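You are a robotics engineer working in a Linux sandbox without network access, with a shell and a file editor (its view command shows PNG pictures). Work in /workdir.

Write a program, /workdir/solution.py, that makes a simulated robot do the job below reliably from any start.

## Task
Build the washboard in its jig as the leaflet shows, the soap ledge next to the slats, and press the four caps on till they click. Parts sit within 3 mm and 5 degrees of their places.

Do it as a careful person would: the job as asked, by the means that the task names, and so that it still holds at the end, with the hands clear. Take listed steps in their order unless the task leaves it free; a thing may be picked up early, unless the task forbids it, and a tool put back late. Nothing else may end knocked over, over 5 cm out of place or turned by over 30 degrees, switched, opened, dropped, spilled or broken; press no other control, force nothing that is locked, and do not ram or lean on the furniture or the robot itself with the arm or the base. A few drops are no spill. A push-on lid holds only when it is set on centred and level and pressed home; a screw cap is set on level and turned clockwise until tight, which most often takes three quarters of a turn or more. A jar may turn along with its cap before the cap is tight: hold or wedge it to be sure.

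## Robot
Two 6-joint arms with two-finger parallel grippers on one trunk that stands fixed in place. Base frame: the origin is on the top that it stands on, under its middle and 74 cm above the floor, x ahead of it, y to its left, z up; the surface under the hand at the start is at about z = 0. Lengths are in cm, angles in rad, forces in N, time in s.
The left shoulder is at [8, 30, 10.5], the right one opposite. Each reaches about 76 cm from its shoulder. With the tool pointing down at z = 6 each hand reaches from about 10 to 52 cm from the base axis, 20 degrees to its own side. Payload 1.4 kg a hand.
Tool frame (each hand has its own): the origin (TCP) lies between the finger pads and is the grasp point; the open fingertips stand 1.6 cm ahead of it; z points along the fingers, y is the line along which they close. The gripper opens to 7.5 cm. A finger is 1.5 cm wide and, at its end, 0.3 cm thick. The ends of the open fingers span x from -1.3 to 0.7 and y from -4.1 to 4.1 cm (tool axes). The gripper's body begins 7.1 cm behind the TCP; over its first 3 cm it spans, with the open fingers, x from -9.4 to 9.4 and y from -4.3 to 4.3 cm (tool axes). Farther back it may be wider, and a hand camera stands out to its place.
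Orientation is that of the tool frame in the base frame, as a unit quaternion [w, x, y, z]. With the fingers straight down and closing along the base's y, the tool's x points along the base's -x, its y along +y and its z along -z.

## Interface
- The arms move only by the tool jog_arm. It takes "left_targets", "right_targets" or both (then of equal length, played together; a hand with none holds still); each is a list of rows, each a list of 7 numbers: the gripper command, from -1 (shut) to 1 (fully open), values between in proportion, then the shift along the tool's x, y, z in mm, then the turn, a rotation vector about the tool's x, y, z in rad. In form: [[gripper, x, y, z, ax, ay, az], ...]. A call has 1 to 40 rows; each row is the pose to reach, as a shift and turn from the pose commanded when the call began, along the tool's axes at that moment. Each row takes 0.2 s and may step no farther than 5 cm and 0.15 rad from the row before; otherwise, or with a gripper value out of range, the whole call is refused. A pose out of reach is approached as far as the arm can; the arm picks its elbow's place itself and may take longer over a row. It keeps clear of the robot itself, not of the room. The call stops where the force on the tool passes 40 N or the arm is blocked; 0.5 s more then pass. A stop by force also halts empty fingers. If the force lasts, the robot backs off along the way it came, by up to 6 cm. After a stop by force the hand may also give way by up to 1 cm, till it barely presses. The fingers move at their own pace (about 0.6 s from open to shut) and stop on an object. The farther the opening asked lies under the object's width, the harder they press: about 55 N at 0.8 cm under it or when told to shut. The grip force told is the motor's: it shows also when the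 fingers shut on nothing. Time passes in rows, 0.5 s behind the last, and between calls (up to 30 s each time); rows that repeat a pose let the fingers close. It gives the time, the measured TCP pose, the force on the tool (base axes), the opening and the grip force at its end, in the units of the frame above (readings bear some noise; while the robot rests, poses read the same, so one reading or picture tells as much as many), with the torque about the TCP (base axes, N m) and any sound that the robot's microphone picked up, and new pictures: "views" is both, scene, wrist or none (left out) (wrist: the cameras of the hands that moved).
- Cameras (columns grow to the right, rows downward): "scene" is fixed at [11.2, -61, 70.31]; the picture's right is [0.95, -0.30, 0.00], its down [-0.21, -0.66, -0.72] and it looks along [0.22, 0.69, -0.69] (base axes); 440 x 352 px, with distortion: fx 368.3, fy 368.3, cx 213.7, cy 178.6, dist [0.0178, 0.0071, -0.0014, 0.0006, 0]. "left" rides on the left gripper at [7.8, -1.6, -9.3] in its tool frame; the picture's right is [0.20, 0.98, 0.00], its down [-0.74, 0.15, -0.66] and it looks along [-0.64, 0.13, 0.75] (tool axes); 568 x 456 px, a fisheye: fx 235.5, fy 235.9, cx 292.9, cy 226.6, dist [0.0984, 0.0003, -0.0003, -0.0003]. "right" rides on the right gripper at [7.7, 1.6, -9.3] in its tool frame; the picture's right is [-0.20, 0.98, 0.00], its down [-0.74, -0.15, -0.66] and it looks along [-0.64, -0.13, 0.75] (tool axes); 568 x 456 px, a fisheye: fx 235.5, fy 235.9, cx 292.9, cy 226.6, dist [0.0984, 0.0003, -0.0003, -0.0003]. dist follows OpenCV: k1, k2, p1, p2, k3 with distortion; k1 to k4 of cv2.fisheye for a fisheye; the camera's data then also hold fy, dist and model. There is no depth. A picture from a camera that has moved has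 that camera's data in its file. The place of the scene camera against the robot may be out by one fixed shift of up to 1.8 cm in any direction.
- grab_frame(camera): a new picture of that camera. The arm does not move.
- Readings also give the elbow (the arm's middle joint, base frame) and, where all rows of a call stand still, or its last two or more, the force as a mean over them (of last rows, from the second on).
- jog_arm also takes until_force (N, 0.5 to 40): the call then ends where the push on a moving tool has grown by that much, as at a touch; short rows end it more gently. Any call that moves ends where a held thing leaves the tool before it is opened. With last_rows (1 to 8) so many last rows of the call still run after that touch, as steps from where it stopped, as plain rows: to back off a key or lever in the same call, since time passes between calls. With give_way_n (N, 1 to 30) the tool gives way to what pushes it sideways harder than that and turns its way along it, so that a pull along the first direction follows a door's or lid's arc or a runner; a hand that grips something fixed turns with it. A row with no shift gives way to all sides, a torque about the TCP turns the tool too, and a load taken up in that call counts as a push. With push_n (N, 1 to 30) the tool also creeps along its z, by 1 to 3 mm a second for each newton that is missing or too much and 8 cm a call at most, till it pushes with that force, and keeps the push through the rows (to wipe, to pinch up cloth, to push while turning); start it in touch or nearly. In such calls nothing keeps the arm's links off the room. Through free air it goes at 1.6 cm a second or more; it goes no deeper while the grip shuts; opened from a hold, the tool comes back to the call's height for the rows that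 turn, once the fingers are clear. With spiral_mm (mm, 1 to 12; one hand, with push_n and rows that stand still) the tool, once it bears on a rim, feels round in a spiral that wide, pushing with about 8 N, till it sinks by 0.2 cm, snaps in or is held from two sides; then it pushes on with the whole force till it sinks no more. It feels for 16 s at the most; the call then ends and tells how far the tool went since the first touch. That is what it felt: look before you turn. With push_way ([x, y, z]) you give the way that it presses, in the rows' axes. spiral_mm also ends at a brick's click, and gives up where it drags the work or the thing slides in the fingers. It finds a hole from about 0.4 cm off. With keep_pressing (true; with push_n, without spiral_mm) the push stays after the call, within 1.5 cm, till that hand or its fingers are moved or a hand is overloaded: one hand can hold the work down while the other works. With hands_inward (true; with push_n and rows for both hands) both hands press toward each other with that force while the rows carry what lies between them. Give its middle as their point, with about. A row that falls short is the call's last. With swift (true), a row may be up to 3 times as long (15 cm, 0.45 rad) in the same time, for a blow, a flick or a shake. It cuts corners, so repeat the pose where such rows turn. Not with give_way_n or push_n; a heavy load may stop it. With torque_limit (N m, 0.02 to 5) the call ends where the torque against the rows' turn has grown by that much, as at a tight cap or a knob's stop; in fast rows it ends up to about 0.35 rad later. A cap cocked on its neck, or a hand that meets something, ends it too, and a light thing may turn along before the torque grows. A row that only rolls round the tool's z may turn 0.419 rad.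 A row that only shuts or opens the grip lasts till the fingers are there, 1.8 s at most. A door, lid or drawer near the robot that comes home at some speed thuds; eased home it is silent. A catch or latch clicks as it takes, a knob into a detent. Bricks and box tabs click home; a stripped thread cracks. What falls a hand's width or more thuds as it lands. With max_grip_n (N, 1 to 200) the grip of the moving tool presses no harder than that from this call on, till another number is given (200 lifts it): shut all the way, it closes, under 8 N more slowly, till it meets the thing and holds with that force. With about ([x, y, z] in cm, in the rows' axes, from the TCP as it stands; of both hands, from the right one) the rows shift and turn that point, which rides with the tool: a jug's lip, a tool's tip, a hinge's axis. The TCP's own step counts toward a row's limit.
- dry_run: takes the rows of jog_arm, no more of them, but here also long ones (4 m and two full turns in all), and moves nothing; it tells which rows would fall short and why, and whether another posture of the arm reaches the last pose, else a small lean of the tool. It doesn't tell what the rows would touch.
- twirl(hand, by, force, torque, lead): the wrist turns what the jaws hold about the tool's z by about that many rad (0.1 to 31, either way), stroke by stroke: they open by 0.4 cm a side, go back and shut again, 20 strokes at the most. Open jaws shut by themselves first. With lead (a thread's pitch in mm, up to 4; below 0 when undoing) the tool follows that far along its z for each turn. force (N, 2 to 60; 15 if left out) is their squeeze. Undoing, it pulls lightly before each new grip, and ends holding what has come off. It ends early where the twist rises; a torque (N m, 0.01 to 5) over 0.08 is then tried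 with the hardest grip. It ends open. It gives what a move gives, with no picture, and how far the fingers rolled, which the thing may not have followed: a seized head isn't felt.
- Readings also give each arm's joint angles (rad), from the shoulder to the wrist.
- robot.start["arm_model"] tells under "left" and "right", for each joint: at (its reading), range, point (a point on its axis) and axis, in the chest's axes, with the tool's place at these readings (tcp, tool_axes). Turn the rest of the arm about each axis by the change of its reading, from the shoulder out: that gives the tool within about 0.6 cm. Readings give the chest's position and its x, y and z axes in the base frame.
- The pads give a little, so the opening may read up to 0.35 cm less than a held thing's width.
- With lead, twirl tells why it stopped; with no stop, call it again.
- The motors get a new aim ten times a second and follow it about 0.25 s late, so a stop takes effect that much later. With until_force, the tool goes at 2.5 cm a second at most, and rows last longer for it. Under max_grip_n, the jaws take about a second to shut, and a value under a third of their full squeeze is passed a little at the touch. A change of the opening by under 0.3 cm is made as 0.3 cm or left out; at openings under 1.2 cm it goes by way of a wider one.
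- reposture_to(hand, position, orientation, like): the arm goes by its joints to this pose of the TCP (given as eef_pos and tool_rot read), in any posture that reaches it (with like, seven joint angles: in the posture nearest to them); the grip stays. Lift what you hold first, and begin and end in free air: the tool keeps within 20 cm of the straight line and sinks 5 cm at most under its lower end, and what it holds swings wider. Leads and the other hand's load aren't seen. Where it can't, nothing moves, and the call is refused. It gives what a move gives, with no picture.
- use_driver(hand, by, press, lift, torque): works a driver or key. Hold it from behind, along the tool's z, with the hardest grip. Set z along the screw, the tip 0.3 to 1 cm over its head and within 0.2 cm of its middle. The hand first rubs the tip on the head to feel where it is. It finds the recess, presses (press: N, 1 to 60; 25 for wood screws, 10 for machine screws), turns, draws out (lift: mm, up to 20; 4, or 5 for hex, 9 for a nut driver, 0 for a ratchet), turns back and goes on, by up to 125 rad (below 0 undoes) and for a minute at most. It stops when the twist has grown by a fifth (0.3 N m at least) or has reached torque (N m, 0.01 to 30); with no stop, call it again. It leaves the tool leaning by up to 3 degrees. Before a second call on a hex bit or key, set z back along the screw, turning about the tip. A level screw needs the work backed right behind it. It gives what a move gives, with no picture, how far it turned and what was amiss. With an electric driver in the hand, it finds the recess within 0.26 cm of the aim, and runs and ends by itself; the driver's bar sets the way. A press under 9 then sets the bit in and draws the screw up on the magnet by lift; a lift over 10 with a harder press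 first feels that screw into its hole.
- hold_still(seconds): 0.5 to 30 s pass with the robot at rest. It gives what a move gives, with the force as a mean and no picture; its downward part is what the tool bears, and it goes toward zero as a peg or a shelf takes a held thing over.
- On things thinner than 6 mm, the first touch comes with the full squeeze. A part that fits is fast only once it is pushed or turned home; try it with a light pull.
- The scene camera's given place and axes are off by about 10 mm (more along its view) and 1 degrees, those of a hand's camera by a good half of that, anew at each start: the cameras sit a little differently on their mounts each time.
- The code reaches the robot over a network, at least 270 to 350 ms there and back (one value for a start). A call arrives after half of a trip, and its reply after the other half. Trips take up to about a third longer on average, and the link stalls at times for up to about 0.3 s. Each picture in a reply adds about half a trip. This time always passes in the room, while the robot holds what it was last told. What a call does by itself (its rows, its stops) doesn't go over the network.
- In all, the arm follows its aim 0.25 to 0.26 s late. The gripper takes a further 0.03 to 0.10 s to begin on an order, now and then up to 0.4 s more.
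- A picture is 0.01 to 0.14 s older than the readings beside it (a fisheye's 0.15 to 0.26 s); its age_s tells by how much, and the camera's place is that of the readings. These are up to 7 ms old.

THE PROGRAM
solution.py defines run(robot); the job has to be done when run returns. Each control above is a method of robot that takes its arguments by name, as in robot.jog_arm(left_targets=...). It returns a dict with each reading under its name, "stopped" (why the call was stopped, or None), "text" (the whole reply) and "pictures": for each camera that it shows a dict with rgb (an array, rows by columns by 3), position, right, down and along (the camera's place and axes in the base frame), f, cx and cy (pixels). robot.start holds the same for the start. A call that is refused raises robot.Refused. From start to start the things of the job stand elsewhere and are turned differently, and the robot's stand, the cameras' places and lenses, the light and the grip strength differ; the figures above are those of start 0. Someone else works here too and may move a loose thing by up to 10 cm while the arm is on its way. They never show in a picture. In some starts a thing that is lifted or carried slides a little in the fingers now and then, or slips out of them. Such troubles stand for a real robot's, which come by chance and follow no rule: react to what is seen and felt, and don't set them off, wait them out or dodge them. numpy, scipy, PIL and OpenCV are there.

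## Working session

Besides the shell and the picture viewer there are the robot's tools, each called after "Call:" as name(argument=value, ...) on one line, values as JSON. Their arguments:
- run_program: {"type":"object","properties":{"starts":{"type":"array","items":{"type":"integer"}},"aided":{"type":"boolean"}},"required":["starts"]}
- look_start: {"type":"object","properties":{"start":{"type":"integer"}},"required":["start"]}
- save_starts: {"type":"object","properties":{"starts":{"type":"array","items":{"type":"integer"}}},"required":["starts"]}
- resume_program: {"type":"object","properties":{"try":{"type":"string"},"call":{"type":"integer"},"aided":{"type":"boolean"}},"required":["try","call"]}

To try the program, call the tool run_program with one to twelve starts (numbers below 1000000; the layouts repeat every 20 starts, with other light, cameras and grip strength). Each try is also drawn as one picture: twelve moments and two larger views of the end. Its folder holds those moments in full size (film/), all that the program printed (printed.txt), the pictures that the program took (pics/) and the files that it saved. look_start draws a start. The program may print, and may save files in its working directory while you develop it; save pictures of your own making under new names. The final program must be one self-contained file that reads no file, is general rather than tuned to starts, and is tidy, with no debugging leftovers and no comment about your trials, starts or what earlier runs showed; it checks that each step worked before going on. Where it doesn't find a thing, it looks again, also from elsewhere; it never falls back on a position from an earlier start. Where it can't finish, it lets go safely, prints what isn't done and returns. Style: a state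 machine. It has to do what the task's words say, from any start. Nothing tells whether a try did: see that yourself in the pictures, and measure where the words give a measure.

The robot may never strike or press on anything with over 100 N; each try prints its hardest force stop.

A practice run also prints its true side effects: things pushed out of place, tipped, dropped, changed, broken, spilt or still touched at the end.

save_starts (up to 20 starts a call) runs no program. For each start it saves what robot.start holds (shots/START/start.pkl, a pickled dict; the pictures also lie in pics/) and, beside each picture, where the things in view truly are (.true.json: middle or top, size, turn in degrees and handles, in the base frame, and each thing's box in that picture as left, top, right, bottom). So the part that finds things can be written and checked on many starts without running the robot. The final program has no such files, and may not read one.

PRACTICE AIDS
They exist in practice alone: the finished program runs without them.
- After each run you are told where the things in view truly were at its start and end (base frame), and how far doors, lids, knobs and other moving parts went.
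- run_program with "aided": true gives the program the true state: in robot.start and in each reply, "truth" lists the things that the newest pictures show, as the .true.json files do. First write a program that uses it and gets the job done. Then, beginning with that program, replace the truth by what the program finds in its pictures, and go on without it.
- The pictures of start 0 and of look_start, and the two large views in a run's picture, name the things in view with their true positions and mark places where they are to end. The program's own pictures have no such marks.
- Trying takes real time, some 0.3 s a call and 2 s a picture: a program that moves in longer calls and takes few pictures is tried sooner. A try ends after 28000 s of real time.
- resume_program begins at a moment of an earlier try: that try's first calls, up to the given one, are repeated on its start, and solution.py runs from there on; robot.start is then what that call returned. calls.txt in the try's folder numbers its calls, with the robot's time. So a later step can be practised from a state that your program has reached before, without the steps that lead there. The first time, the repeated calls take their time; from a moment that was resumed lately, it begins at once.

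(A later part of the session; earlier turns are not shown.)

```bash
cd /workdir; cat src/p5.py
```

```text
# ---------------------------------------------------------------- the estimate of the scene

FIXTURES = ('jig', 'stile board', 'slat board')
INVENTORY = {'jig': 1, 'stile board': 1, 'slat board': 1, 'strip': 2, 'name board': 1, 'stile': 2, 'slat': 5, 'cap': 4}
EYE_ERRORS = np.r_[[0.55] * 3, [0.006] * 3]
DRIFT = np.array([0.04, 0.04, 0.004, 2e-4, 2e-4, 2e-3])
PLAY = np.array([0.06, 0.06, 0.03, 0.004, 0.002, 0.005])
NO_SHIFT = np.zeros((1, 3))
SLIDES = np.outer((0, -1, 1, -2, 2), (1, 0, 0))
MOUNT_SHIFTS = np.r_[NO_SHIFT, box(*[both(0.8)] * 3)]
CHANCE, NEAR_MISS = 0.4, 0.55


class Body:
    """A thing in the scene. Its pose is None till it is found, and is given in the tool's axes while it is held.

    The columns of jump are the twists by which it may have moved since the last picture; jump is None if it is
    taken to lie still. seat is its pose in the jig once it is built in.
    """

    def __init__(self, kind, first_slot):
        self.kind, self.shape, self.slot = kind, SHAPES[kind], first_slot + np.arange(6)
        self.pose = self.holder = self.seat = self.match = self.jump = self.last_seen = None
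        self.searches, self.checked, self.handled = 0, False, False

    @property
    def place(self):
        """The pose in the base frame, held or not."""
        return self.holder.tool @ self.pose if self.holder else self.pose

    @property
    def tumbled(self):
        return abs(self.pose[1, 2]) > 0.5 if self.holder else self.pose[2, 2] < 0.64

    @property
    def width(self):
        """What the fingers span when they hold it."""
        return HANDLING[self.kind].thickness if self.tumbled else HANDLING[self.kind].width


def tally(weight, met):
    """How many edge samples there are, the share of them that is met, and how far that exceeds chance or a near miss."""
    return SimpleNamespace(size=weight.sum(), support=weight @ met / (weight.sum() + 1e-9),
                           evidence=weight @ (met - CHANCE), merit=weight @ (met - NEAR_MISS))


def clearly_better(match, other):
    return match.merit > other.merit + 2 + 0.02 * other.size


class World:
    """All things and both arms' errors, with their joint covariance."""

    def __init__(self, robot):
        own = np.r_[ARM_ERRORS, EYE_ERRORS]
        self.arms = [Arm(robot, name, number * len(own)) for number, name in enumerate(('left', 'right'))]
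        kinds = [kind for kind, count in INVENTORY.items() for _ in range(count)]
        self.bodies = [Body(kind, 2 * len(own) + 6 * number) for number, kind in enumerate(kinds)]
        self.jig = self.bodies[0]
        self.cov = np.diag(np.r_[own, own, np.ones(6 * len(kinds))] ** 2)

    def known(self):
        return [body for body in self.bodies if body.pose is not None]

    def missing(self):
        return [body for body in self.bodies if body.pose is None and body.seat is None]

    def lying(self, without=None):
        """Shape and pose of all known things that no hand holds, and of the leaflet, wall and washing."""
        items = [(body.shape, body.pose) for body in self.known() if not body.holder and body is not without]
        return items + [(SURROUNDINGS, frame) for shape, frame in items if shape is self.jig.shape]

    def fade(self, slot, keep, spread):
        self.cov[slot] *= keep
        self.cov[:, slot] *= keep
        self.cov[slot, slot] += np.square(spread)

    def put(self, body, frame, spread, jump=None, holder=None):
        """Sets a body's pose anew. The spreads are given in level axes, or in the tool's if the body is held."""
        for arm in self.arms:
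            arm.load = body if arm is holder else None if arm.load is body else arm.load
        axes = np.eye(6) if frame is None else adjoint(inv(frame)) if holder else level_axes(frame)
        body.pose, body.holder, body.jump = frame, holder, None if jump is None else axes * jump
        body.handled |= bool(holder)
        self.fade(body.slot, 0, 0)
        self.cov[np.ix_(body.slot, body.slot)] = axes * np.square(spread) @ axes.T

    def anchor(self):
        """Takes the built-in bodies to lie on their seats in the jig, within the play that they have there."""
        for body in self.bodies:
            if body.seat is not None and self.jig.pose is not None:
                body.pose, body.jump, carry = self.jig.pose @ body.seat, None, adjoint(inv(body.seat))
                self.cov[body.slot] = carry @ self.cov[self.jig.slot]
                self.cov[:, body.slot] = self.cov[:, self.jig.slot] @ carry.T
                self.fade(body.slot, 1, PLAY)

    def lose(self, body):
        """Forgets a body's pose. If it was last found without being handled since, the same search goes on."""
        if body.last_seen is None or body.handled:
            body.last_seen, body.searches, body.handled = body.place[:2, 3], 0, False
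        for lost in [body] + [part for part in self.known() if part.seat is not None and body is self.jig]:
            self.put(lost, None, 1)

    def prior(self):
        return np.zeros(len(self.cov)), np.linalg.cholesky(self.cov + 1e-12 * np.eye(len(self.cov)))

    def correct(self, state, cov):
        for arm in self.arms:
            arm.errors, arm.eye = arm.errors + state[arm.error_slot], arm.eye @ step(state[arm.eye_slot])
        for body in self.known():
            body.pose = body.pose @ step(state[body.slot])
        self.cov = cov

    def commit(self, view, belief):
        state, root = belief
        self.correct(state, root @ root.T)
        view.camera = self.layout(view)[0]

    def layout(self, view, state=None):
        """The camera's pose, and the hand and the known bodies in its axes, with the state added."""
        arm, state = view.arm, np.zeros(len(self.cov)) if state is None else state
        eye = arm.eye @ step(state[arm.eye_slot])
        camera = view.read @ step(view.basis @ (arm.errors + state[arm.error_slot])) @ eye
        items = [(shape, inv(eye) @ frame) for shape, frame in hand_items(view.width)]
        items += [(body.shape, inv(eye if body.holder else camera) @ body.pose @ step(state[body.slot]))
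                  for body in self.known()]
        return camera, items

    def fit(self, view, belief, group):
        """Matches the group's edges, or with no group the fingers'. A large correction needs more support."""
        arm, owners = view.arm, [None] * 3 + self.known()
        wanted = [owners.index(body) for body in group] or [0, 1]
        fitted, reach, moved = belief, WIDE_REACH, 0
        while True:
            camera, items = self.layout(view, fitted[0])
            edges = visible_edges(arm.lens, items, inv(camera), wanted, 3 if reach < 8 else 5)
            if len(edges.item) < 8:
                fitted, met, edges.weight = belief, 0 * edges.weight, 0 * edges.weight
                break
            rows = np.zeros((len(edges.item), len(self.cov)))
            rows[:, arm.eye_slot] = -twist_rows(edges, slice(None), np.eye(4))
            for number, body in zip(wanted, group):
                chosen = edges.item == number
                rows[np.ix_(chosen, body.slot)] = twist_rows(edges, chosen, items[number][1])
                if not body.holder:
                    carried = rows[np.ix_(chosen, arm.eye_slot)] @ adjoint(inv(arm.eye)) @ view.basis
                    rows[np.ix_(chosen, arm.error_slot)] = carried
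            doubt = np.percentile(np.linalg.norm(rows @ belief[1], axis=1), 80)
            reach = reach if reach == FINE_REACH else int(np.clip(4 * doubt, FINE_REACH + 2, reach))
            offsets, quality = edge_candidates(view.image, edges, reach)
            *fitted, met = anneal(rows, edges.weight, offsets + (rows @ fitted[0])[:, None], quality,
                                  *belief, fitted[0], reach)
            if reach == FINE_REACH:
                moved = np.percentile(np.abs(rows @ (fitted[0] - belief[0])), 80)
                break
            reach = max(FINE_REACH, reach // 3)
        match = tally(edges.weight, met)
        return SimpleNamespace(belief=fitted, items=items, number=wanted[0], edges=edges, met=met, match=match,
                               sound=match.support > (NEAR_MISS if moved > 8 else CHANCE),
                               matches=[tally(edges.weight * (edges.item == number), met) for number in wanted])

    def follow(self, view, belief, group, slot, jump, shifts):
        """Fits the group, and again as if the slot had jumped, after each of the shifts."""
        best = steady = self.fit(view, belief, group)
        axes = np.eye(len(self.cov))[:, slot]
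        for shift in shifts:
            fit = self.fit(view, (belief[0] + axes[:, :3] @ shift, np.c_[belief[1], axes @ jump]), group)
            if clearly_better(fit.match, steady.match) and fit.match.merit > best.match.merit:
                best = fit
        for body, match in zip(group, best.matches):
            body.match = match
        return best, best is not steady

    def look(self, arm):
        """Takes a picture and brings the estimate up to date with it. Things that it belies are lost."""
        view = arm.picture()
        wobble, keep = arm.error_slot[-6:], arm.memory(view.read)
        arm.errors[-6:] *= keep
        arm.last_look = view.read
        self.fade(wobble, keep, WOBBLE * np.sqrt(1 - keep ** 2))
        for body in self.bodies:
            self.fade(body.slot, 1, DRIFT * (not body.holder))
        self.anchor()
        belief = self.prior()
        if view.width > FULL_OPENING - 0.2:
            belief = self.follow(view, belief, [], arm.eye_slot, np.diag(EYE_ERRORS), MOUNT_SHIFTS)[0].belief
        still = [body for body in self.known() if body.jump is None]
        if still:
            fit, _ = self.follow(view, belief, still, wobble, np.diag(4 * WOBBLE), NO_SHIFT)
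            belief = fit.belief if fit.sound else belief
        for body in self.known():
            if body.jump is not None:
                shifts = SLIDES if body.holder and body.kind != 'cap' else NO_SHIFT
                fit, jumped = self.follow(view, belief, [body], body.slot, body.jump, shifts)
                news = jumped or not body.holder or (body.kind != 'cap' and not body.checked)
                belief, body.checked = fit.belief if news and fit.sound else belief, bool(body.holder)
        self.commit(view, belief)
        for body in self.known():
            if body.seat is None and not body.holder and body.match.support < 0.25:
                if body.match.size > max(12, 0.5 * full_size(view, body)):
                    self.lose(body)
        return view


def full_size(view, body):
    """About how many edge samples the body's outline would give if nothing hid it."""
    distance = np.linalg.norm((view.camera - body.pose)[:3, 3])
    return 2 * (body.shape.high - body.shape.low)[:2].sum() * view.arm.lens.focal[0] / distance / 3


# ---------------------------------------------------------------- searching a picture

CELL = 0.25
BENCH = np.array([[4., -64.], [62., 56.]])
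BENCH_MIDDLE = np.array([33., 0.])
LOOKALIKES = [('wood', 'table'), ('blue',), ('teal', 'mint'), ('plate',), ('yellow',), ('white',)]
PAINT_GROUPS = np.array([[name in names for names in LOOKALIKES] for name in PAINTS])
HOME = {'stile board': ('jig', (0, 26)), 'stile': ('stile board', 0), 'strip': ('stile board', 0),
        'slat board': ('jig', (0, -26)), 'name board': ('slat board', (5, 3)), 'slat': ('slat board', (0, 3)),
        'cap': ('slat board', (0, -8))}
NEAR_SEARCHES = 7
LIKELY_SHIFTS = {'stile': [(-3, 0, 0), (3, 0, 0)], 'slat': [(-2, 0, 0), (2, 0, 0)], 'name board': [(0, 1.4, 0)]}
FIXTURE_SPREAD = np.array([1.5, 1.5, 0.01, 5e-4, 5e-4, 0.06])
PART_SPREAD = np.array([0.9, 0.5, 0.4, 0.05, 0.04, 0.04])
FALLEN_SPREAD = np.array([0.9, 0.5, 0.5, 0.2, 0.06, 0.04])
ROLLS = {'slat': (36, 90, 117), 'stile': (90,), 'strip': (90,)}
CAP_SPREAD = np.array([0.4, 0.4, 0.12, 0.01, 0.01, 0.15])
SKIN = 0.1


def grain(tones):
    """Strength and direction of the edges in a map, as two channels of the doubled angle."""
    down, right = np.gradient(cv2.GaussianBlur(tones, (0, 0), 0.6), axis=(0, 1))
    pair = np.dstack([(right ** 2 - down ** 2).sum(2), 2 * (right * down).sum(2)])
    return cv2.GaussianBlur(pair / (np.linalg.norm(pair, axis=2, keepdims=True) + 0.01), (0, 0), 1.0)


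def paint_shares(tones):
    return paint_odds(tones) @ PAINT_GROUPS


def from_above(points, items):
    """Height and paint of the highest thing over each (x, y)."""
    middle = points.reshape(-1, 2).mean(0)
    eye = inv(pose(*middle, 2000))
    rays = np.c_[points.reshape(-1, 2) - middle, np.full(points.size // 2, -2000.)] / 2000
    depth, _, paint, _ = cast(rays, [(shape, eye @ frame) for shape, frame in items], eye)
    return (2000 - depth).reshape(points.shape[:-1]), paint.reshape(points.shape[:-1])


@functools.cache
def template(kind):
    """The weights of the paint and edge channels for the top view of a kind of part."""
    half = int(np.hypot(*SHAPES[kind].high[:2]) / CELL) + 5
    y, x = (np.indices((2 * half + 1,) * 2) - half) * CELL
    height, paint = from_above(np.dstack([x, y]), [(SHAPES[kind], pose(z=1))])
    inside = height > 0.1
    ring = (cv2.dilate(np.uint8(inside), np.ones((7, 7))) > 0) & ~inside
    masks = PAINT_GROUPS[paint] & inside[..., None]
    areas = masks.sum((0, 1))
    paints = (masks / np.maximum(areas, 1) - ring[..., None] / ring.sum()) * np.sqrt(areas) / np.sqrt(areas).sum()
    edges = grain(np.dstack([0.4 * height, TONES[paint]]))
    return np.dstack([paints, 2 * edges / np.linalg.norm(edges, axis=2).sum()]).astype(np.float32)


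def explained(world, view):
    """The known things' edge samples, how well each is met, and a picture fresh that is 0 where they run, else 1."""
    camera, items = world.layout(view)
    edges = visible_edges(view.arm.lens, items, inv(camera), range(len(items)), 1.5)
    offsets, quality = edge_candidates(view.image, edges, FINE_REACH)
    total = (quality * np.exp(-0.5 * offsets ** 2)).sum(1)
    edges.met, edges.fresh = total / (total + CLUTTER), np.ones(view.image.shape[:2], np.float32)
    for pixel in edges.pixel.round().astype(int):
        cv2.circle(edges.fresh, tuple(pixel.tolist()), 2, 0, -1)
    return edges


def top_view(world, view, height, corners):
    """Paint and edge channels of what the known things don't explain in the picture, laid onto a level plane."""
    y, x = np.mgrid[corners[0, 1]:corners[1, 1]:CELL, corners[0, 0]:corners[1, 0]:CELL]
    local = apply(inv(view.camera), np.dstack([x, y, np.full(x.shape, height)]))
    pixels, distance = view.arm.lens.project(local), np.linalg.norm(local, axis=2)
    tones = tone(sample(cv2.GaussianBlur(view.image, (0, 0), 0.8), pixels))
    items = world.layout(view)[1][:3] + [(shape, inv(view.camera) @ frame) for shape, frame in world.lying()]
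    _, who, paint, _ = cast((local / distance[..., None]).reshape(-1, 3), items, inv(view.camera))
    screens = [number for number, (shape, _) in enumerate(items) if number < 3 or shape is SURROUNDINGS]
    hidden = cv2.dilate(np.uint8(np.isin(who, screens)).reshape(x.shape), np.ones((3, 3))) > 0
    shown = view.arm.lens.shows(pixels) & ~hidden & (distance < 3 * (view.camera[2, 3] - height))
    channels = [paint_shares(tones) * ~PAINT_GROUPS[paint.reshape(x.shape)],
                grain(tones) * sample(explained(world, view).fresh, pixels)[..., None]]
    return (np.dstack(channels) * shown[..., None]).astype(np.float32)


def matches(channels, kind, yaws, count):
    """The best few (x, y, yaw) of the kind's template in the channels, in cm from their corner."""
    weights = template(kind)
    used = np.flatnonzero(np.abs(weights).sum((0, 1)) > 0)
    size, half = len(weights), len(weights) // 2
    full = [cv2.getOptimalDFTSize(max(size, side + half)) for side in channels.shape[:2]]
    spectra = rfft2(channels[..., used], full, axes=(0, 1))
    scores = []
    for yaw in yaws:
        spin = cv2.getRotationMatrix2D((half, half), -yaw / DEG, 1)
        turned = np.dstack([cv2.warpAffine(weights[..., k], spin, (size, size)) for k in used])
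        turned[..., -2:] = turned[..., -2:] @ pose(yaw=2 * yaw)[:2, :2].T
        score = irfft2((spectra * rfft2(turned[::-1, ::-1], full, axes=(0, 1))).sum(2), full)
        scores.append(score[half:half + channels.shape[0], half:half + channels.shape[1]])
    scores, found = np.array(scores), []
    for _ in range(count):
        turn, row, column = np.unravel_index(scores.argmax(), scores.shape)
        if scores[turn, row, column] < 0.15:
            break
        found.append((column * CELL, row * CELL, yaws[turn]))
        alike = np.abs(wrap(2 * (yaws - yaws[turn]))) < 24 * DEG
        scores[alike, max(0, row - 6):row + 7, max(0, column - 6):column + 7] = 0
    return found


def stances(body):
    """The turns that leave a part's top view much the same. A long part that was lost may have rolled over."""
    if body.kind == 'cap':
        return [np.eye(4), DOWN, *pose(yaw=np.arange(12) * 30 * DEG) @ pose(pitch=np.pi / 2)]
    ways = [np.eye(4), HALF_TURN] if body.kind in ('stile', 'name board') else [np.eye(4)]
    rolls = () if body.last_seen is None else ROLLS.get(body.kind, ())
    return [way @ pose(roll=roll * DEG) for way in ways for roll in (0, *rolls, *np.negative(rolls))]


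def resting(world, body, frame):
    """The pose in which the body would rest on the known things, at the frame's place and turn."""
    def floor_at(points):
        height, paint = from_above(points[:, :2], world.lying(body))
        return np.where(paint == PAINT['brass'], 0, height) + SKIN

    if body.kind in FIXTURES:
        return raised(frame, -frame[2, 3])
    if body.kind == 'cap':
        floor = np.median(floor_at(lathe(*frame[:2, 3], [(0.55, 0)], 5)))
        return raised(frame, floor - apply(frame, body.shape.points)[:, 2].min())
    level = pose(*frame[:2, 3], yaw=course(frame))
    turn = inv(raised(level, frame[2, 3])) @ frame
    points = apply(turn, body.shape.points[::3]) * (0.98, 0.6, 1)
    least = floor_at(apply(level, points)) - points[:, 2]
    height, slope = linprog([1, 0], -np.c_[np.ones(len(points)), points[:, 0]], -least, bounds=(None, None)).x
    return level @ pose(z=height, pitch=-np.arctan(slope)) @ turn


def resting_in_sight(world, view, body, point, turn):
    """The pose in which the body would rest, so turned, with its middle on the line of sight to the point."""
    sight = point - view.camera[:3, 3]
    for _ in range(2):
        frame = resting(world, body, pose(*point) @ turn @ pose(*-body.shape.middle))
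        point = point + sight * (apply(frame, body.shape.middle)[0, 2] - point[2]) / min(sight[2], -1)
    return frame


def paint_agreement(view, fit):
    """How well the picture's colours agree with the fitted part's, in the worst of its middle and its ends."""
    low, high = fit.edges.pixel.min(0), fit.edges.pixel.max(0)
    stride = np.sqrt(np.prod(high - low + 1)) / 60
    pixels = np.c_[tuple(grid(np.arange(low[0], high[0], stride), np.arange(low[1], high[1], stride)))]
    rays, (shape, frame) = view.arm.lens.rays(pixels), fit.items[fit.number]
    depth, who, paint, _ = cast(rays, fit.items, inv(view.camera))
    zones = np.digitize(apply(inv(frame), rays * depth[:, None])[:, 0], both(max(1, shape.high[0] - 2)))
    cells = ((zones == np.arange(3)[:, None]) & (who == fit.number)).astype(float)
    shares, groups = paint_shares(tone(sample(view.image, pixels[None])))[0], PAINT_GROUPS[paint]
    slack = 0.1 * cells.sum(1, keepdims=True) + 1
    return ((cells @ (shares * groups) + slack) / (cells @ groups + slack)).min()


def borne_out(world, view, body, support):
    """Whether the picture shows the body where it is taken to lie, by so much of its edges and by its colours."""
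    fit = world.fit(view, world.prior(), [body])
    return fit.match.support > support and paint_agreement(view, fit) > 0.45


def likeness(view, fit):
    """How much better the fitted cap, shaded and with its hole, explains its pixels than the ground about it does."""
    lens, frame = view.arm.lens, fit.items[fit.number][1]
    offsets = np.c_[tuple(grid(*[np.linspace(-2, 2, 45)] * 2))]
    pixels = lens.project(frame[:3, 3]) + offsets * lens.focal / np.linalg.norm(frame[:3, 3])
    _, who, paint, normal = cast(lens.rays(pixels), fit.items, inv(view.camera))
    tones, own = tone(sample(view.image, pixels[None]))[0], who == fit.number
    ground, tones = tones[np.hypot(*offsets.T) > 1.45][::3], tones[own]
    normal, white = normal[own], paint[own] == PAINT['white']
    basis = np.c_[normal, np.ones(len(normal)), np.abs(normal @ frame[:3, 2]) > 0.5]
    dimmer = basis @ np.linalg.lstsq(basis[white], tones[white].mean(1), rcond=None)[0] - tones.mean(1)
    miss = np.where(white, dimmer, np.minimum(dimmer - 0.3, 0))
    as_cap = np.exp(-0.5 * (miss ** 2 + 3 * tones.var(1)) / 0.08 ** 2)
    as_ground = np.exp(-0.5 * ((tones[:, None] - ground) ** 2).sum(2) / 0.1 ** 2).mean(1)
    return np.log((as_cap + 0.02) / (as_ground + 0.02)).sum() / 20


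def novelty(view, known, fit):
    """The tally of a fit's edges that no known thing explains, and of the known edges that it would hide."""
    own = fit.edges.weight * known.fresh[tuple(fit.edges.pixel.round().astype(int).T[::-1])]
    depth, who, _, _ = cast(view.arm.lens.rays(known.pixel), fit.items, inv(view.camera))
    hidden = (who == fit.number) & (depth < np.linalg.norm(known.point, axis=1) - 0.1)
    return tally(np.r_[own, known.weight[hidden] / 2], np.r_[fit.met, 1 - known.met[hidden]])


def trials(world, view, body, guesses):
    """Fits of the body from each sighting in each of its stances, as far as the picture bears them out."""
    fixture = body.kind in FIXTURES
    spread = PART_SPREAD if body.last_seen is None else FALLEN_SPREAD
    spread = FIXTURE_SPREAD if fixture else CAP_SPREAD if body.kind == 'cap' else spread
    before, cov, fits = (body.pose, body.jump), world.cov.copy(), []
    body.pose = None
    known = explained(world, view)
    for (point, yaw), stance in itertools.product(guesses, stances(body)):
        guess = resting_in_sight(world, view, body, point, pose(yaw=yaw) @ stance)
        world.put(body, guess, spread)
        fit = world.fit(view, world.prior(), [body])
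        fit.kind, fit.guess, fit.pose = body.kind, guess, guess @ step(fit.belief[0][body.slot])
        fit.news = novelty(view, known, fit)
        fit.shown = view.arm.sees(view.camera @ inv(view.arm.eye), apply(fit.pose, body.shape.outline)).mean()
        if fit.news.support > (0.45 if fixture else 0.5) and fit.news.size > 0.35 * full_size(view, body):
            fit.paints = 1 if fixture else paint_agreement(view, fit)
            if body.kind == 'cap':
                fit.paints = min(1, 1.5 * fit.paints)
                fit.news.merit = fit.match.merit = fit.match.merit + likeness(view, fit)
            fits += [fit] * int(fit.paints > (0.45 if body.kind == 'cap' else 0.2))
    (body.pose, body.jump), world.cov = before, cov
    return fits


def adopt(world, view, body, fit):
    body.pose, body.match = fit.guess, fit.match
    world.commit(view, fit.belief)
    if body is world.jig:
        world.anchor()


def convincing(world, body, fit):
    """Whether enough of a fit is in view, and for a part, whether it matches well and lies clear of other things."""
    if body.kind in FIXTURES:
        return fit.shown > (0.4 if body is world.jig else 0.72)
    good = body.kind == 'cap' or (fit.news.support > 0.62 and fit.paints > 0.5)
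    return good and fit.shown > 0.72 and clearance(world.lying(body), fit.pose, body.shape.outline, 0) > -0.4


def overlap(fit, other):
    """Whether two fitted things lie one over the other."""
    spine = np.linspace(-0.9, 0.9, 21)[:, None] * (SHAPES[fit.kind].high[0], 0, 0)
    local = apply(inv(other.pose) @ fit.pose, spine)
    return (np.abs(local[:, :2]) < SHAPES[other.kind].high[:2]).all(1).any()


def nearby(kind, frame):
    """The frame as a sighting, and the shifted ones at which this kind of part looks much the same."""
    points = apply(frame, SHAPES[kind].middle + ([(0, 0, 0)] + LIKELY_SHIFTS.get(kind, [])))
    return [(point, course(frame)) for point in points]


def refined(world, view, body, frame):
    """The best fit about the frame, which is followed for as long as it moves on; None if there is none."""
    def worth(fit):
        return fit.news.merit * (1 if fit.kind == 'cap' else fit.paints)

    best = None
    for _ in range(3):
        best = max(filter(None, [best, *trials(world, view, body, nearby(body.kind, frame))]), key=worth, default=None)
        if not best or np.linalg.norm((best.pose - frame)[:3, 3]) < 0.5:
            break
        frame = best.pose
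    return best


def reconsider(world, view, body):
    """Takes the body to be in another stance, or a little way off, if a close view clearly says so."""
    fits = [fit for fit in trials(world, view, body, nearby(body.kind, body.pose)) if fit.paints > 0.45]
    best = max(fits, key=lambda fit: fit.match.merit, default=None)
    same = [fit.match for fit in fits if fit.pose[:3, 2] @ body.pose[:3, 2] > 0.9]
    if best and all(clearly_better(best.match, match) for match in (same if body.kind == 'cap' else [body.match])):
        adopt(world, view, body, best)


def expected_place(world, body):
    """Where a missing body was last seen, else where it belongs; None while that can't be told."""
    if body.last_seen is not None or body is world.jig:
        return BENCH_MIDDLE if body.last_seen is None else body.last_seen
    kind, offset = HOME[body.kind]
    return next((home.pose[:2, 3] + offset for home in world.known() if home.kind == kind), None)


def sightings(world, view, body):
    """Pairs of a point and a yaw at which the picture may show the missing body's middle."""
    middle, fixture = expected_place(world, body), body.kind in FIXTURES
    if middle is None:
        return []
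    area = BENCH if body.searches >= NEAR_SEARCHES else np.clip([middle - 24, middle + 24], *BENCH)
    height = 1.7 if body.kind in ('jig', 'cap') else 0.7 if fixture else 2.5
    yaws = np.arange(-45, 46, 3) if fixture else np.zeros(1) if body.kind == 'cap' else np.arange(-90, 90, 4)
    channels = top_view(world, view, height, area)
    count = 2 + sum(other.kind == body.kind for other in world.missing())
    return [(np.r_[area[0] + (x, y), height], yaw) for x, y, yaw in matches(channels, body.kind, yaws * DEG, count)]


def search(world, view):
    """Looks for all missing things in the picture. Where two fit the same place, only the better one counts."""
    for kinds in (FIXTURES[:1], FIXTURES[1:], HANDLING):
        sought = {body.kind: body for body in world.missing()[::-1] if body.kind in kinds}
        rivals = [fit for body in sought.values() for fit in trials(world, view, body, sightings(world, view, body))]
        rivals.sort(key=lambda fit: -fit.news.evidence * fit.paints)
        for number, rival in enumerate(rivals):
            body = next((body for body in world.missing() if body.kind == rival.kind), None)
            if body and not any(overlap(rival, better) for better in rivals[:number]):
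                best = refined(world, view, body, rival.pose)
                if best and convincing(world, body, best):
                    adopt(world, view, body, best)
```

```bash
cd /workdir; cat src/p6.py
```

```text
# ---------------------------------------------------------------- planning

def handling(width, gap, y, tips, spots, best, turns, entry, drop, thickness, tabs):
    """How a kind of part is handled.

    The fingers span the width and come down about y with the gap to spare. Their tips end at one of the heights,
    preferably the first, and at one of the spots along the part, preferably near best. The part fits its seat in
    so many turns, first meets it from the height entry, and is let go from the height drop. If it has tumbled, it
    is taken by its thickness, at one of the tabs along it.
    """
    return SimpleNamespace(**locals())


HANDLING = {
    'stile': handling(2.4, 1.4, 0, (0.25, 0.9), (-13, -10.6, -6.2, -3.2, -0.2, 2.8, 5.8, 12.8), -5, 1, 0.8, 0,
                      0.65, (8, 9.5)),
    'name board': handling(1.1, 1, -2, (1,), np.arange(-4.5, 4.6, 1.5), -1.5, 1, 0.8, 0, 0.7, (-7.7, 7.7)),
    'slat': handling(1.2, 0.9, 0, (1,), np.arange(-4.5, 4.6, 1.5), -1.5, 2, 0.8, 0, 0.7, (-7.7, 7.7)),
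    'strip': handling(2.4, 1.4, 0, (0.25,), np.arange(-10, 12, 3), -4, 2, 1.7, 0.6, 0.85, (-8, -4, 0, 4, 8)),
    'cap': handling(1.8, 1.4, 0, (-0.4,), (0,), 0, 24, 0.8, 0, 1.8, (0,)),
}
PITCHES = np.array([-20, -10, 0, 8, 16, 24, 30]) * DEG
RELEASE_GAP, TIGHT_GAP = 0.7, 0.4
EASY_COST = 2.2
TRAVEL_HEIGHT, WARY_HEIGHT = 5.4, 8.5
HANDOVER = (27, 0)


def vantage(world, arm, points):
    """The reachable pose of the tool that shows the points best."""
    middle = points.mean(0)
    inward = (arm.chain.points[0] - middle) * (1, 1, 0)
    inward /= np.linalg.norm(inward)
    yaw, pitch, lean, back, height = grid(np.arange(-180, 180, 22.5) * DEG, np.array([-25, -10, 5]) * DEG,
                                          np.array([0, 12, 24]) * DEG, np.arange(-4, 25, 4), np.arange(12, 33, 4))
    leaning = step(lean[:, None] * np.r_[0, 0, 0, np.cross(inward, (0, 0, 1))])
    tools = leaning @ pose(yaw=yaw) @ pose(pitch=-pitch) @ DOWN
    cameras = middle + back[:, None] * inward + height[:, None] * (0, 0, 1)
    tools[:, :3, 3] = cameras - tools[:, :3, :3] @ arm.eye[:3, 3]
    hand = apply(tools, hand_points(FULL_OPENING)[::6])
    fit = (hand[..., 2].min(1) > WARY_HEIGHT + 0.5) & (hand[..., 0].max(1) < 48) & (hand[..., 0].min(1) > 12)
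    tools, cameras = tools[fit], cameras[fit]
    sight = cameras[:, None] - points
    distance = np.linalg.norm(sight, axis=2)
    worth = arm.sees(tools, points).mean(1) ** 4 * (sight[..., 2] / distance ** 1.5).mean(1)
    angles, slack = arm.chain.solve(tools)
    worth *= (slack > 0.12) / (1 + 0.05 * np.abs(angles - arm.chain.solve(arm.read)[0]).sum(1))
    for best in np.argsort(-worth)[:np.count_nonzero(worth)]:
        if clearance(world.lying(), tools[best], hand_points(FULL_OPENING), 2.1) > 2:
            return tools[best]
    raise Trouble('no view of the place')


def parking(world, arm):
    """Where an arm waits: far out to its own side, but clear of the wall."""
    left = 32 if world.jig.pose is None else min(37, world.jig.pose[1, 3] + WALL_Y - 10)
    return pose(26, left if arm.name == 'left' else -37, 14) @ DOWN


def patch(x, y, half_length, half_width):
    """Points spread over a rectangle on the table."""
    return np.c_[tuple(grid(x + half_length * np.linspace(-1, 1, 7), y + half_width * np.linspace(-1, 1, 7), [1.]))]


def route(world, arm, target):
    """Stops that take the tool to the target over all that is in the way: as low as will do, or as high as can be."""
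    start, points, margin, ways = arm.tool, hand_points(arm.opening), 1.5, []
    if arm.load:
        points, margin = np.vstack([points, apply(arm.load.pose, arm.load.shape.outline)]), 0.8
    far = np.abs(apply(start, points) - apply(target, points))[:, :2].max() > 3
    lowest = 0 if not far else WARY_HEIGHT if world.missing() and not arm.load else TRAVEL_HEIGHT
    for level in np.arange(min(start[2, 3], target[2, 3]), 24, 0.5):
        stops = [raised(end, max(0, level - end[2, 3])) for end in (start, target)]
        if ways and arm.shortfall(stops) > 3:
            break
        rows = arm.line(*stops, pace=0.5)
        room = clearance(world.lying(), rows, points, 2).min()
        stops = [stop for stop, end in zip(stops, (start, target)) if stop[2, 3] > end[2, 3] + 0.05] + [target]
        if room > margin and apply(rows, points)[..., 2].min() > lowest:
            return stops
        ways.append((room, level, stops))
    room, _, stops = max(ways)
    if room < 0.4:
        raise Trouble('there is no free way')
    return stops


def symmetries(kind):
    turns = HANDLING[kind].turns
    return pose(yaw=np.arange(turns) * 2 * np.pi / turns)


@functools.cache
def grips(kind):
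    """The poses that the tool may take on a part, in the part's axes, and what each costs."""
    how = HANDLING[kind]
    spot, tip, flip, pitch = grid(how.spots, how.tips, (0, np.pi)[:2 if how.turns == 1 else 1], PITCHES)
    tips = pose(spot, how.y, tip + 0.6 * np.abs(np.sin(pitch)), yaw=flip)
    cost = 0.12 * np.abs(spot * np.cos(flip) - how.best) + (np.abs(pitch - 4 * DEG) / (25 * DEG)) ** 2
    cost += (tip - how.tips[0]) * np.where(np.abs(spot) > 9, 2, 10)
    return tips @ pose(pitch=-pitch) @ DOWN @ pose(x=-0.1, z=-FINGER_TIP), cost


def room_for(world, tools, body, gap):
    """How far the hand stays from other things at each pose, with the fingers open by the gap about the body."""
    return clearance(world.lying(body), tools, hand_points(body.width + gap), 0.5)


def roomiest_opening(world, tool, body):
    """The opening that leaves the fingers most room between the body and its neighbours."""
    gaps = np.linspace(HANDLING[body.kind].gap, TIGHT_GAP, 6)
    room = [min(gap / 2, 0.3, room_for(world, raised(tool, 0.1), body, gap)) + 0.1 * gap for gap in gaps]
    return body.width + gaps[np.argmax(room)]


def stance_cost(world, arm, tools, body, gap):
    """What it costs to have the tool at each pose, about the body; infinite if out of reach or in collision.

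    Poses in which the arm has had trouble cost more.
    """
    shape, tools = tools.shape[:-2], tools.reshape(-1, 4, 4)
    slack = np.minimum(arm.slack(tools), arm.slack(raised(tools, 2.5)) + 0.04)
    cost, fit = np.full(len(tools), np.inf), np.flatnonzero(slack > 0.1)
    tight, wide = (room_for(world, tools[fit], body, size) for size in (TIGHT_GAP, gap))
    crowding = 10 * np.maximum(0.3 - tight, 0) + 3 * np.maximum(np.minimum(tight, 0.3) - wide, 0)
    cost[fit] = np.where(tight > 0, 0.12 / (slack[fit] - 0.05) + crowding, np.inf)
    for mishap in arm.mishaps:
        cost += np.exp(-np.square(diff(mishap, tools) * np.repeat([0.3, 5], 3)).sum(1))
    return cost.reshape(shape)


def cheapest(world, body, starts, goals, options, costs, purpose):
    """The cheapest plan for one hand to grip at one of the starts and let go at one of the goals, or None.

    The plan holds the grip in the body's axes, and the poses in which the body is taken and let go.
    """
    if not len(goals):
        return None
    picks, places, plans = starts[:, None] @ options, goals[:, None] @ options, []
    for arm in [body.holder] if body.holder else world.arms:
        picking = 0 * costs[None] if body.holder else stance_cost(world, arm, picks, body, HANDLING[body.kind].gap)
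        placing = stance_cost(world, arm, places, body, RELEASE_GAP)
        total = costs + picking[:, None] + placing + 0.3 * np.abs(wrap(heading(picks)[:, None] - heading(places)))
        total += 0.01 * np.linalg.norm((goals - body.place)[:, None, :2, 3], axis=2) * (purpose != 'seat')
        start, goal, option = np.unravel_index(total.argmin(), total.shape)
        shift = places[goal, option] @ inv(picks[start, option])
        plans.append(SimpleNamespace(arm=arm, body=body, purpose=purpose, cost=total.min(), origin=body.place,
                                     end=shift @ body.place, grip=inv(body.place) @ picks[start, option]))
    best = min(plans, key=lambda plan: plan.cost)
    return best if np.isfinite(best.cost) else None


def plan_transfer(world, body, start, goal, purpose):
    turns = symmetries(body.kind)
    return cheapest(world, body, start @ turns, goal @ turns, *grips(body.kind), purpose)


def free_spots(world, body, near, yaw, count):
    """Poses in which the body would lie level and free on a fixture or the table, nearest to the place first."""
    (length, width, _), turns = body.shape.high, [0] if body.kind == 'cap' else np.arange(-90, 90, 15) * DEG
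    x, y, turn = grid(np.arange(16., 47), np.arange(-42., 43), turns)
    order = np.argsort(np.hypot(x - near[0], y - near[1]) + 20 * np.abs(turn))
    spots = pose(x, y, yaw=yaw + turn)[order]
    along = np.linspace(-length - 1.2, length + 1.2, int(2 * length / 0.6) + 5)
    across = np.linspace(-width - 1.2, width + 1.2, 7)
    underside = np.where(np.abs(along) < KEEL + 0.5, body.shape.low[2], 0)[:, None]
    relief = from_above(np.dstack(np.mgrid[-4:68:CELL, -60:60:CELL]), world.lying(body))[0]
    cells = (apply(spots, np.c_[tuple(grid(along, across, [0]))])[..., :2] - (-4, -60)) / CELL
    cells = tuple(cells.round().astype(int).reshape(len(spots), len(along), len(across), 2).transpose(3, 0, 1, 2))
    level = (cv2.dilate(relief, np.ones((3, 3)))[cells] - underside).max((1, 2))
    borne = (relief[cells] - underside > level[:, None, None] - 0.05)[..., np.abs(across) < width + 0.3].all(2)
    ends = [borne[:, (side * along > 0.3 * length) & (side * along < length - 0.2)].any(1) for side in (-1, 1)]
    spots[:, 2, 3] = level + SKIN * (level + body.shape.low[2] > 0.3)
    free = np.flatnonzero(ends[0] & ends[1] & (level + body.shape.low[2] < PLATE_TOP))
    first = np.unique(np.c_[x // 3, y // 3, turn][order][free], axis=0, return_index=True)[1]
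    return spots[free[np.sort(first)[:count]]]


def plan_relay(world, body, goal, dearest):
    """A plan to set the body down where it can be gripped afresh and taken to the goal for less than dearest."""
    halfway = heading(body.pose) + wrap(heading(goal) - heading(body.pose)) / 2
    best, least = None, np.inf
    for spot in free_spots(world, body, HANDOVER, halfway, 10):
        for way_round in [spot, spot @ HALF_TURN][:2 if HANDLING[body.kind].turns == 1 else 1]:
            onward = plan_transfer(world, body, way_round, goal, 'seat')
            plan = onward and onward.cost < dearest and plan_transfer(world, body, body.pose, way_round, 'relay')
            if plan and plan.cost + onward.cost < least:
                best, least = plan, plan.cost + onward.cost
    return best


def plan_tipping(world, cap):
    """A plan to turn a tumbled cap so far towards upright that it falls on by itself when let go."""
    axis, yaws = cap.pose[:3, 2], np.arange(24) * 15 * DEG
    ways, turn = (yaws, 88 * DEG) if axis[2] < -0.7 else (np.arctan2(axis[1:2], axis[:1]), 60 * DEG)
    spots = free_spots(world, cap, cap.pose[:2, 3], 0, 6)
    goals = raised(spots[:, None] @ pose(yaw=yaws[::2]) @ pose(pitch=-turn), 0.55).reshape(-1, 4, 4)
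    flip, lean = grid((0, np.pi), np.arange(5, 61, 5) * DEG)
    options = pose(pitch=lean) @ pose(yaw=flip) @ DOWN @ pose(x=-0.1, z=0.3 - FINGER_TIP)
    return cheapest(world, cap, pose(*cap.pose[:3, 3], yaw=ways), goals, options, 3 * (lean - turn / 2) ** 2, 'tip')


def plan_rolling(world, body):
    """A plan to take a tumbled long part by its upper edge, and roll it till it falls towards upright."""
    how, shape, side = HANDLING[body.kind], body.shape, np.sign(body.pose[2, 1])
    turn = pose(roll=side * 46 * DEG)
    lift = shape.low[2] - apply(turn, shape.points)[:, 2].min() + 0.2
    goals = raised(free_spots(world, body, body.pose[:2, 3], course(body.pose), 40) @ turn, lift)
    tab, flip, pitch = grid(how.tabs, (0, np.pi), PITCHES)
    tips = pose(tab, side * (shape.high[1] - 1.1), how.thickness / 2, roll=-side * np.pi / 2) @ pose(yaw=flip)
    options = tips @ pose(pitch=-pitch) @ DOWN @ pose(x=0.2, z=-FINGER_TIP)
    return cheapest(world, body, body.pose[None], goals, options, (pitch / (25 * DEG)) ** 2, 'tip')


def place_to_set_down(world, body, origin):
    """A free place for the held body nearby, or else the one from which it was taken."""
    spots = free_spots(world, body, body.place[:2, 3], course(body.place), 40 * (world.jig.pose is not None))
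    goals = (spots[:, None] @ pose(yaw=np.arange(24 if body.kind == 'cap' else 1) * 15 * DEG)).reshape(-1, 4, 4)
    plan = cheapest(world, body, body.place[None], goals, inv(body.pose)[None], np.zeros(1), 'relay')
    return plan.end if plan else origin


def plan_step(world, bodies, goal):
    """The next move towards having one of the bodies at the goal, or None.

    A stile that has to be turned round goes first, while the jig is still free to lay it down on.
    """
    upright = [body for body in bodies if not body.tumbled]
    direct = [plan_transfer(world, body, body.pose, goal, 'seat') for body in upright]
    best = min(filter(None, direct), key=lambda plan: plan.cost, default=None)
    cost = best.cost if best else np.inf
    detours = [(body, np.inf) for body, plan in zip(upright, direct) if not plan and body.kind == 'stile']
    if cost > EASY_COST:
        detours += [(body, cost - 0.7) for body in sorted(upright, key=lambda body: body.pose[0, 3])[:2]]
    plans = (plan_relay(world, body, goal, dearest) for body, dearest in detours)
    tips = ((plan_tipping if body.kind == 'cap' else plan_rolling)(world, body) for body in bodies if body.tumbled)
    return next(filter(None, itertools.chain(plans, [best], tips)), None)
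```

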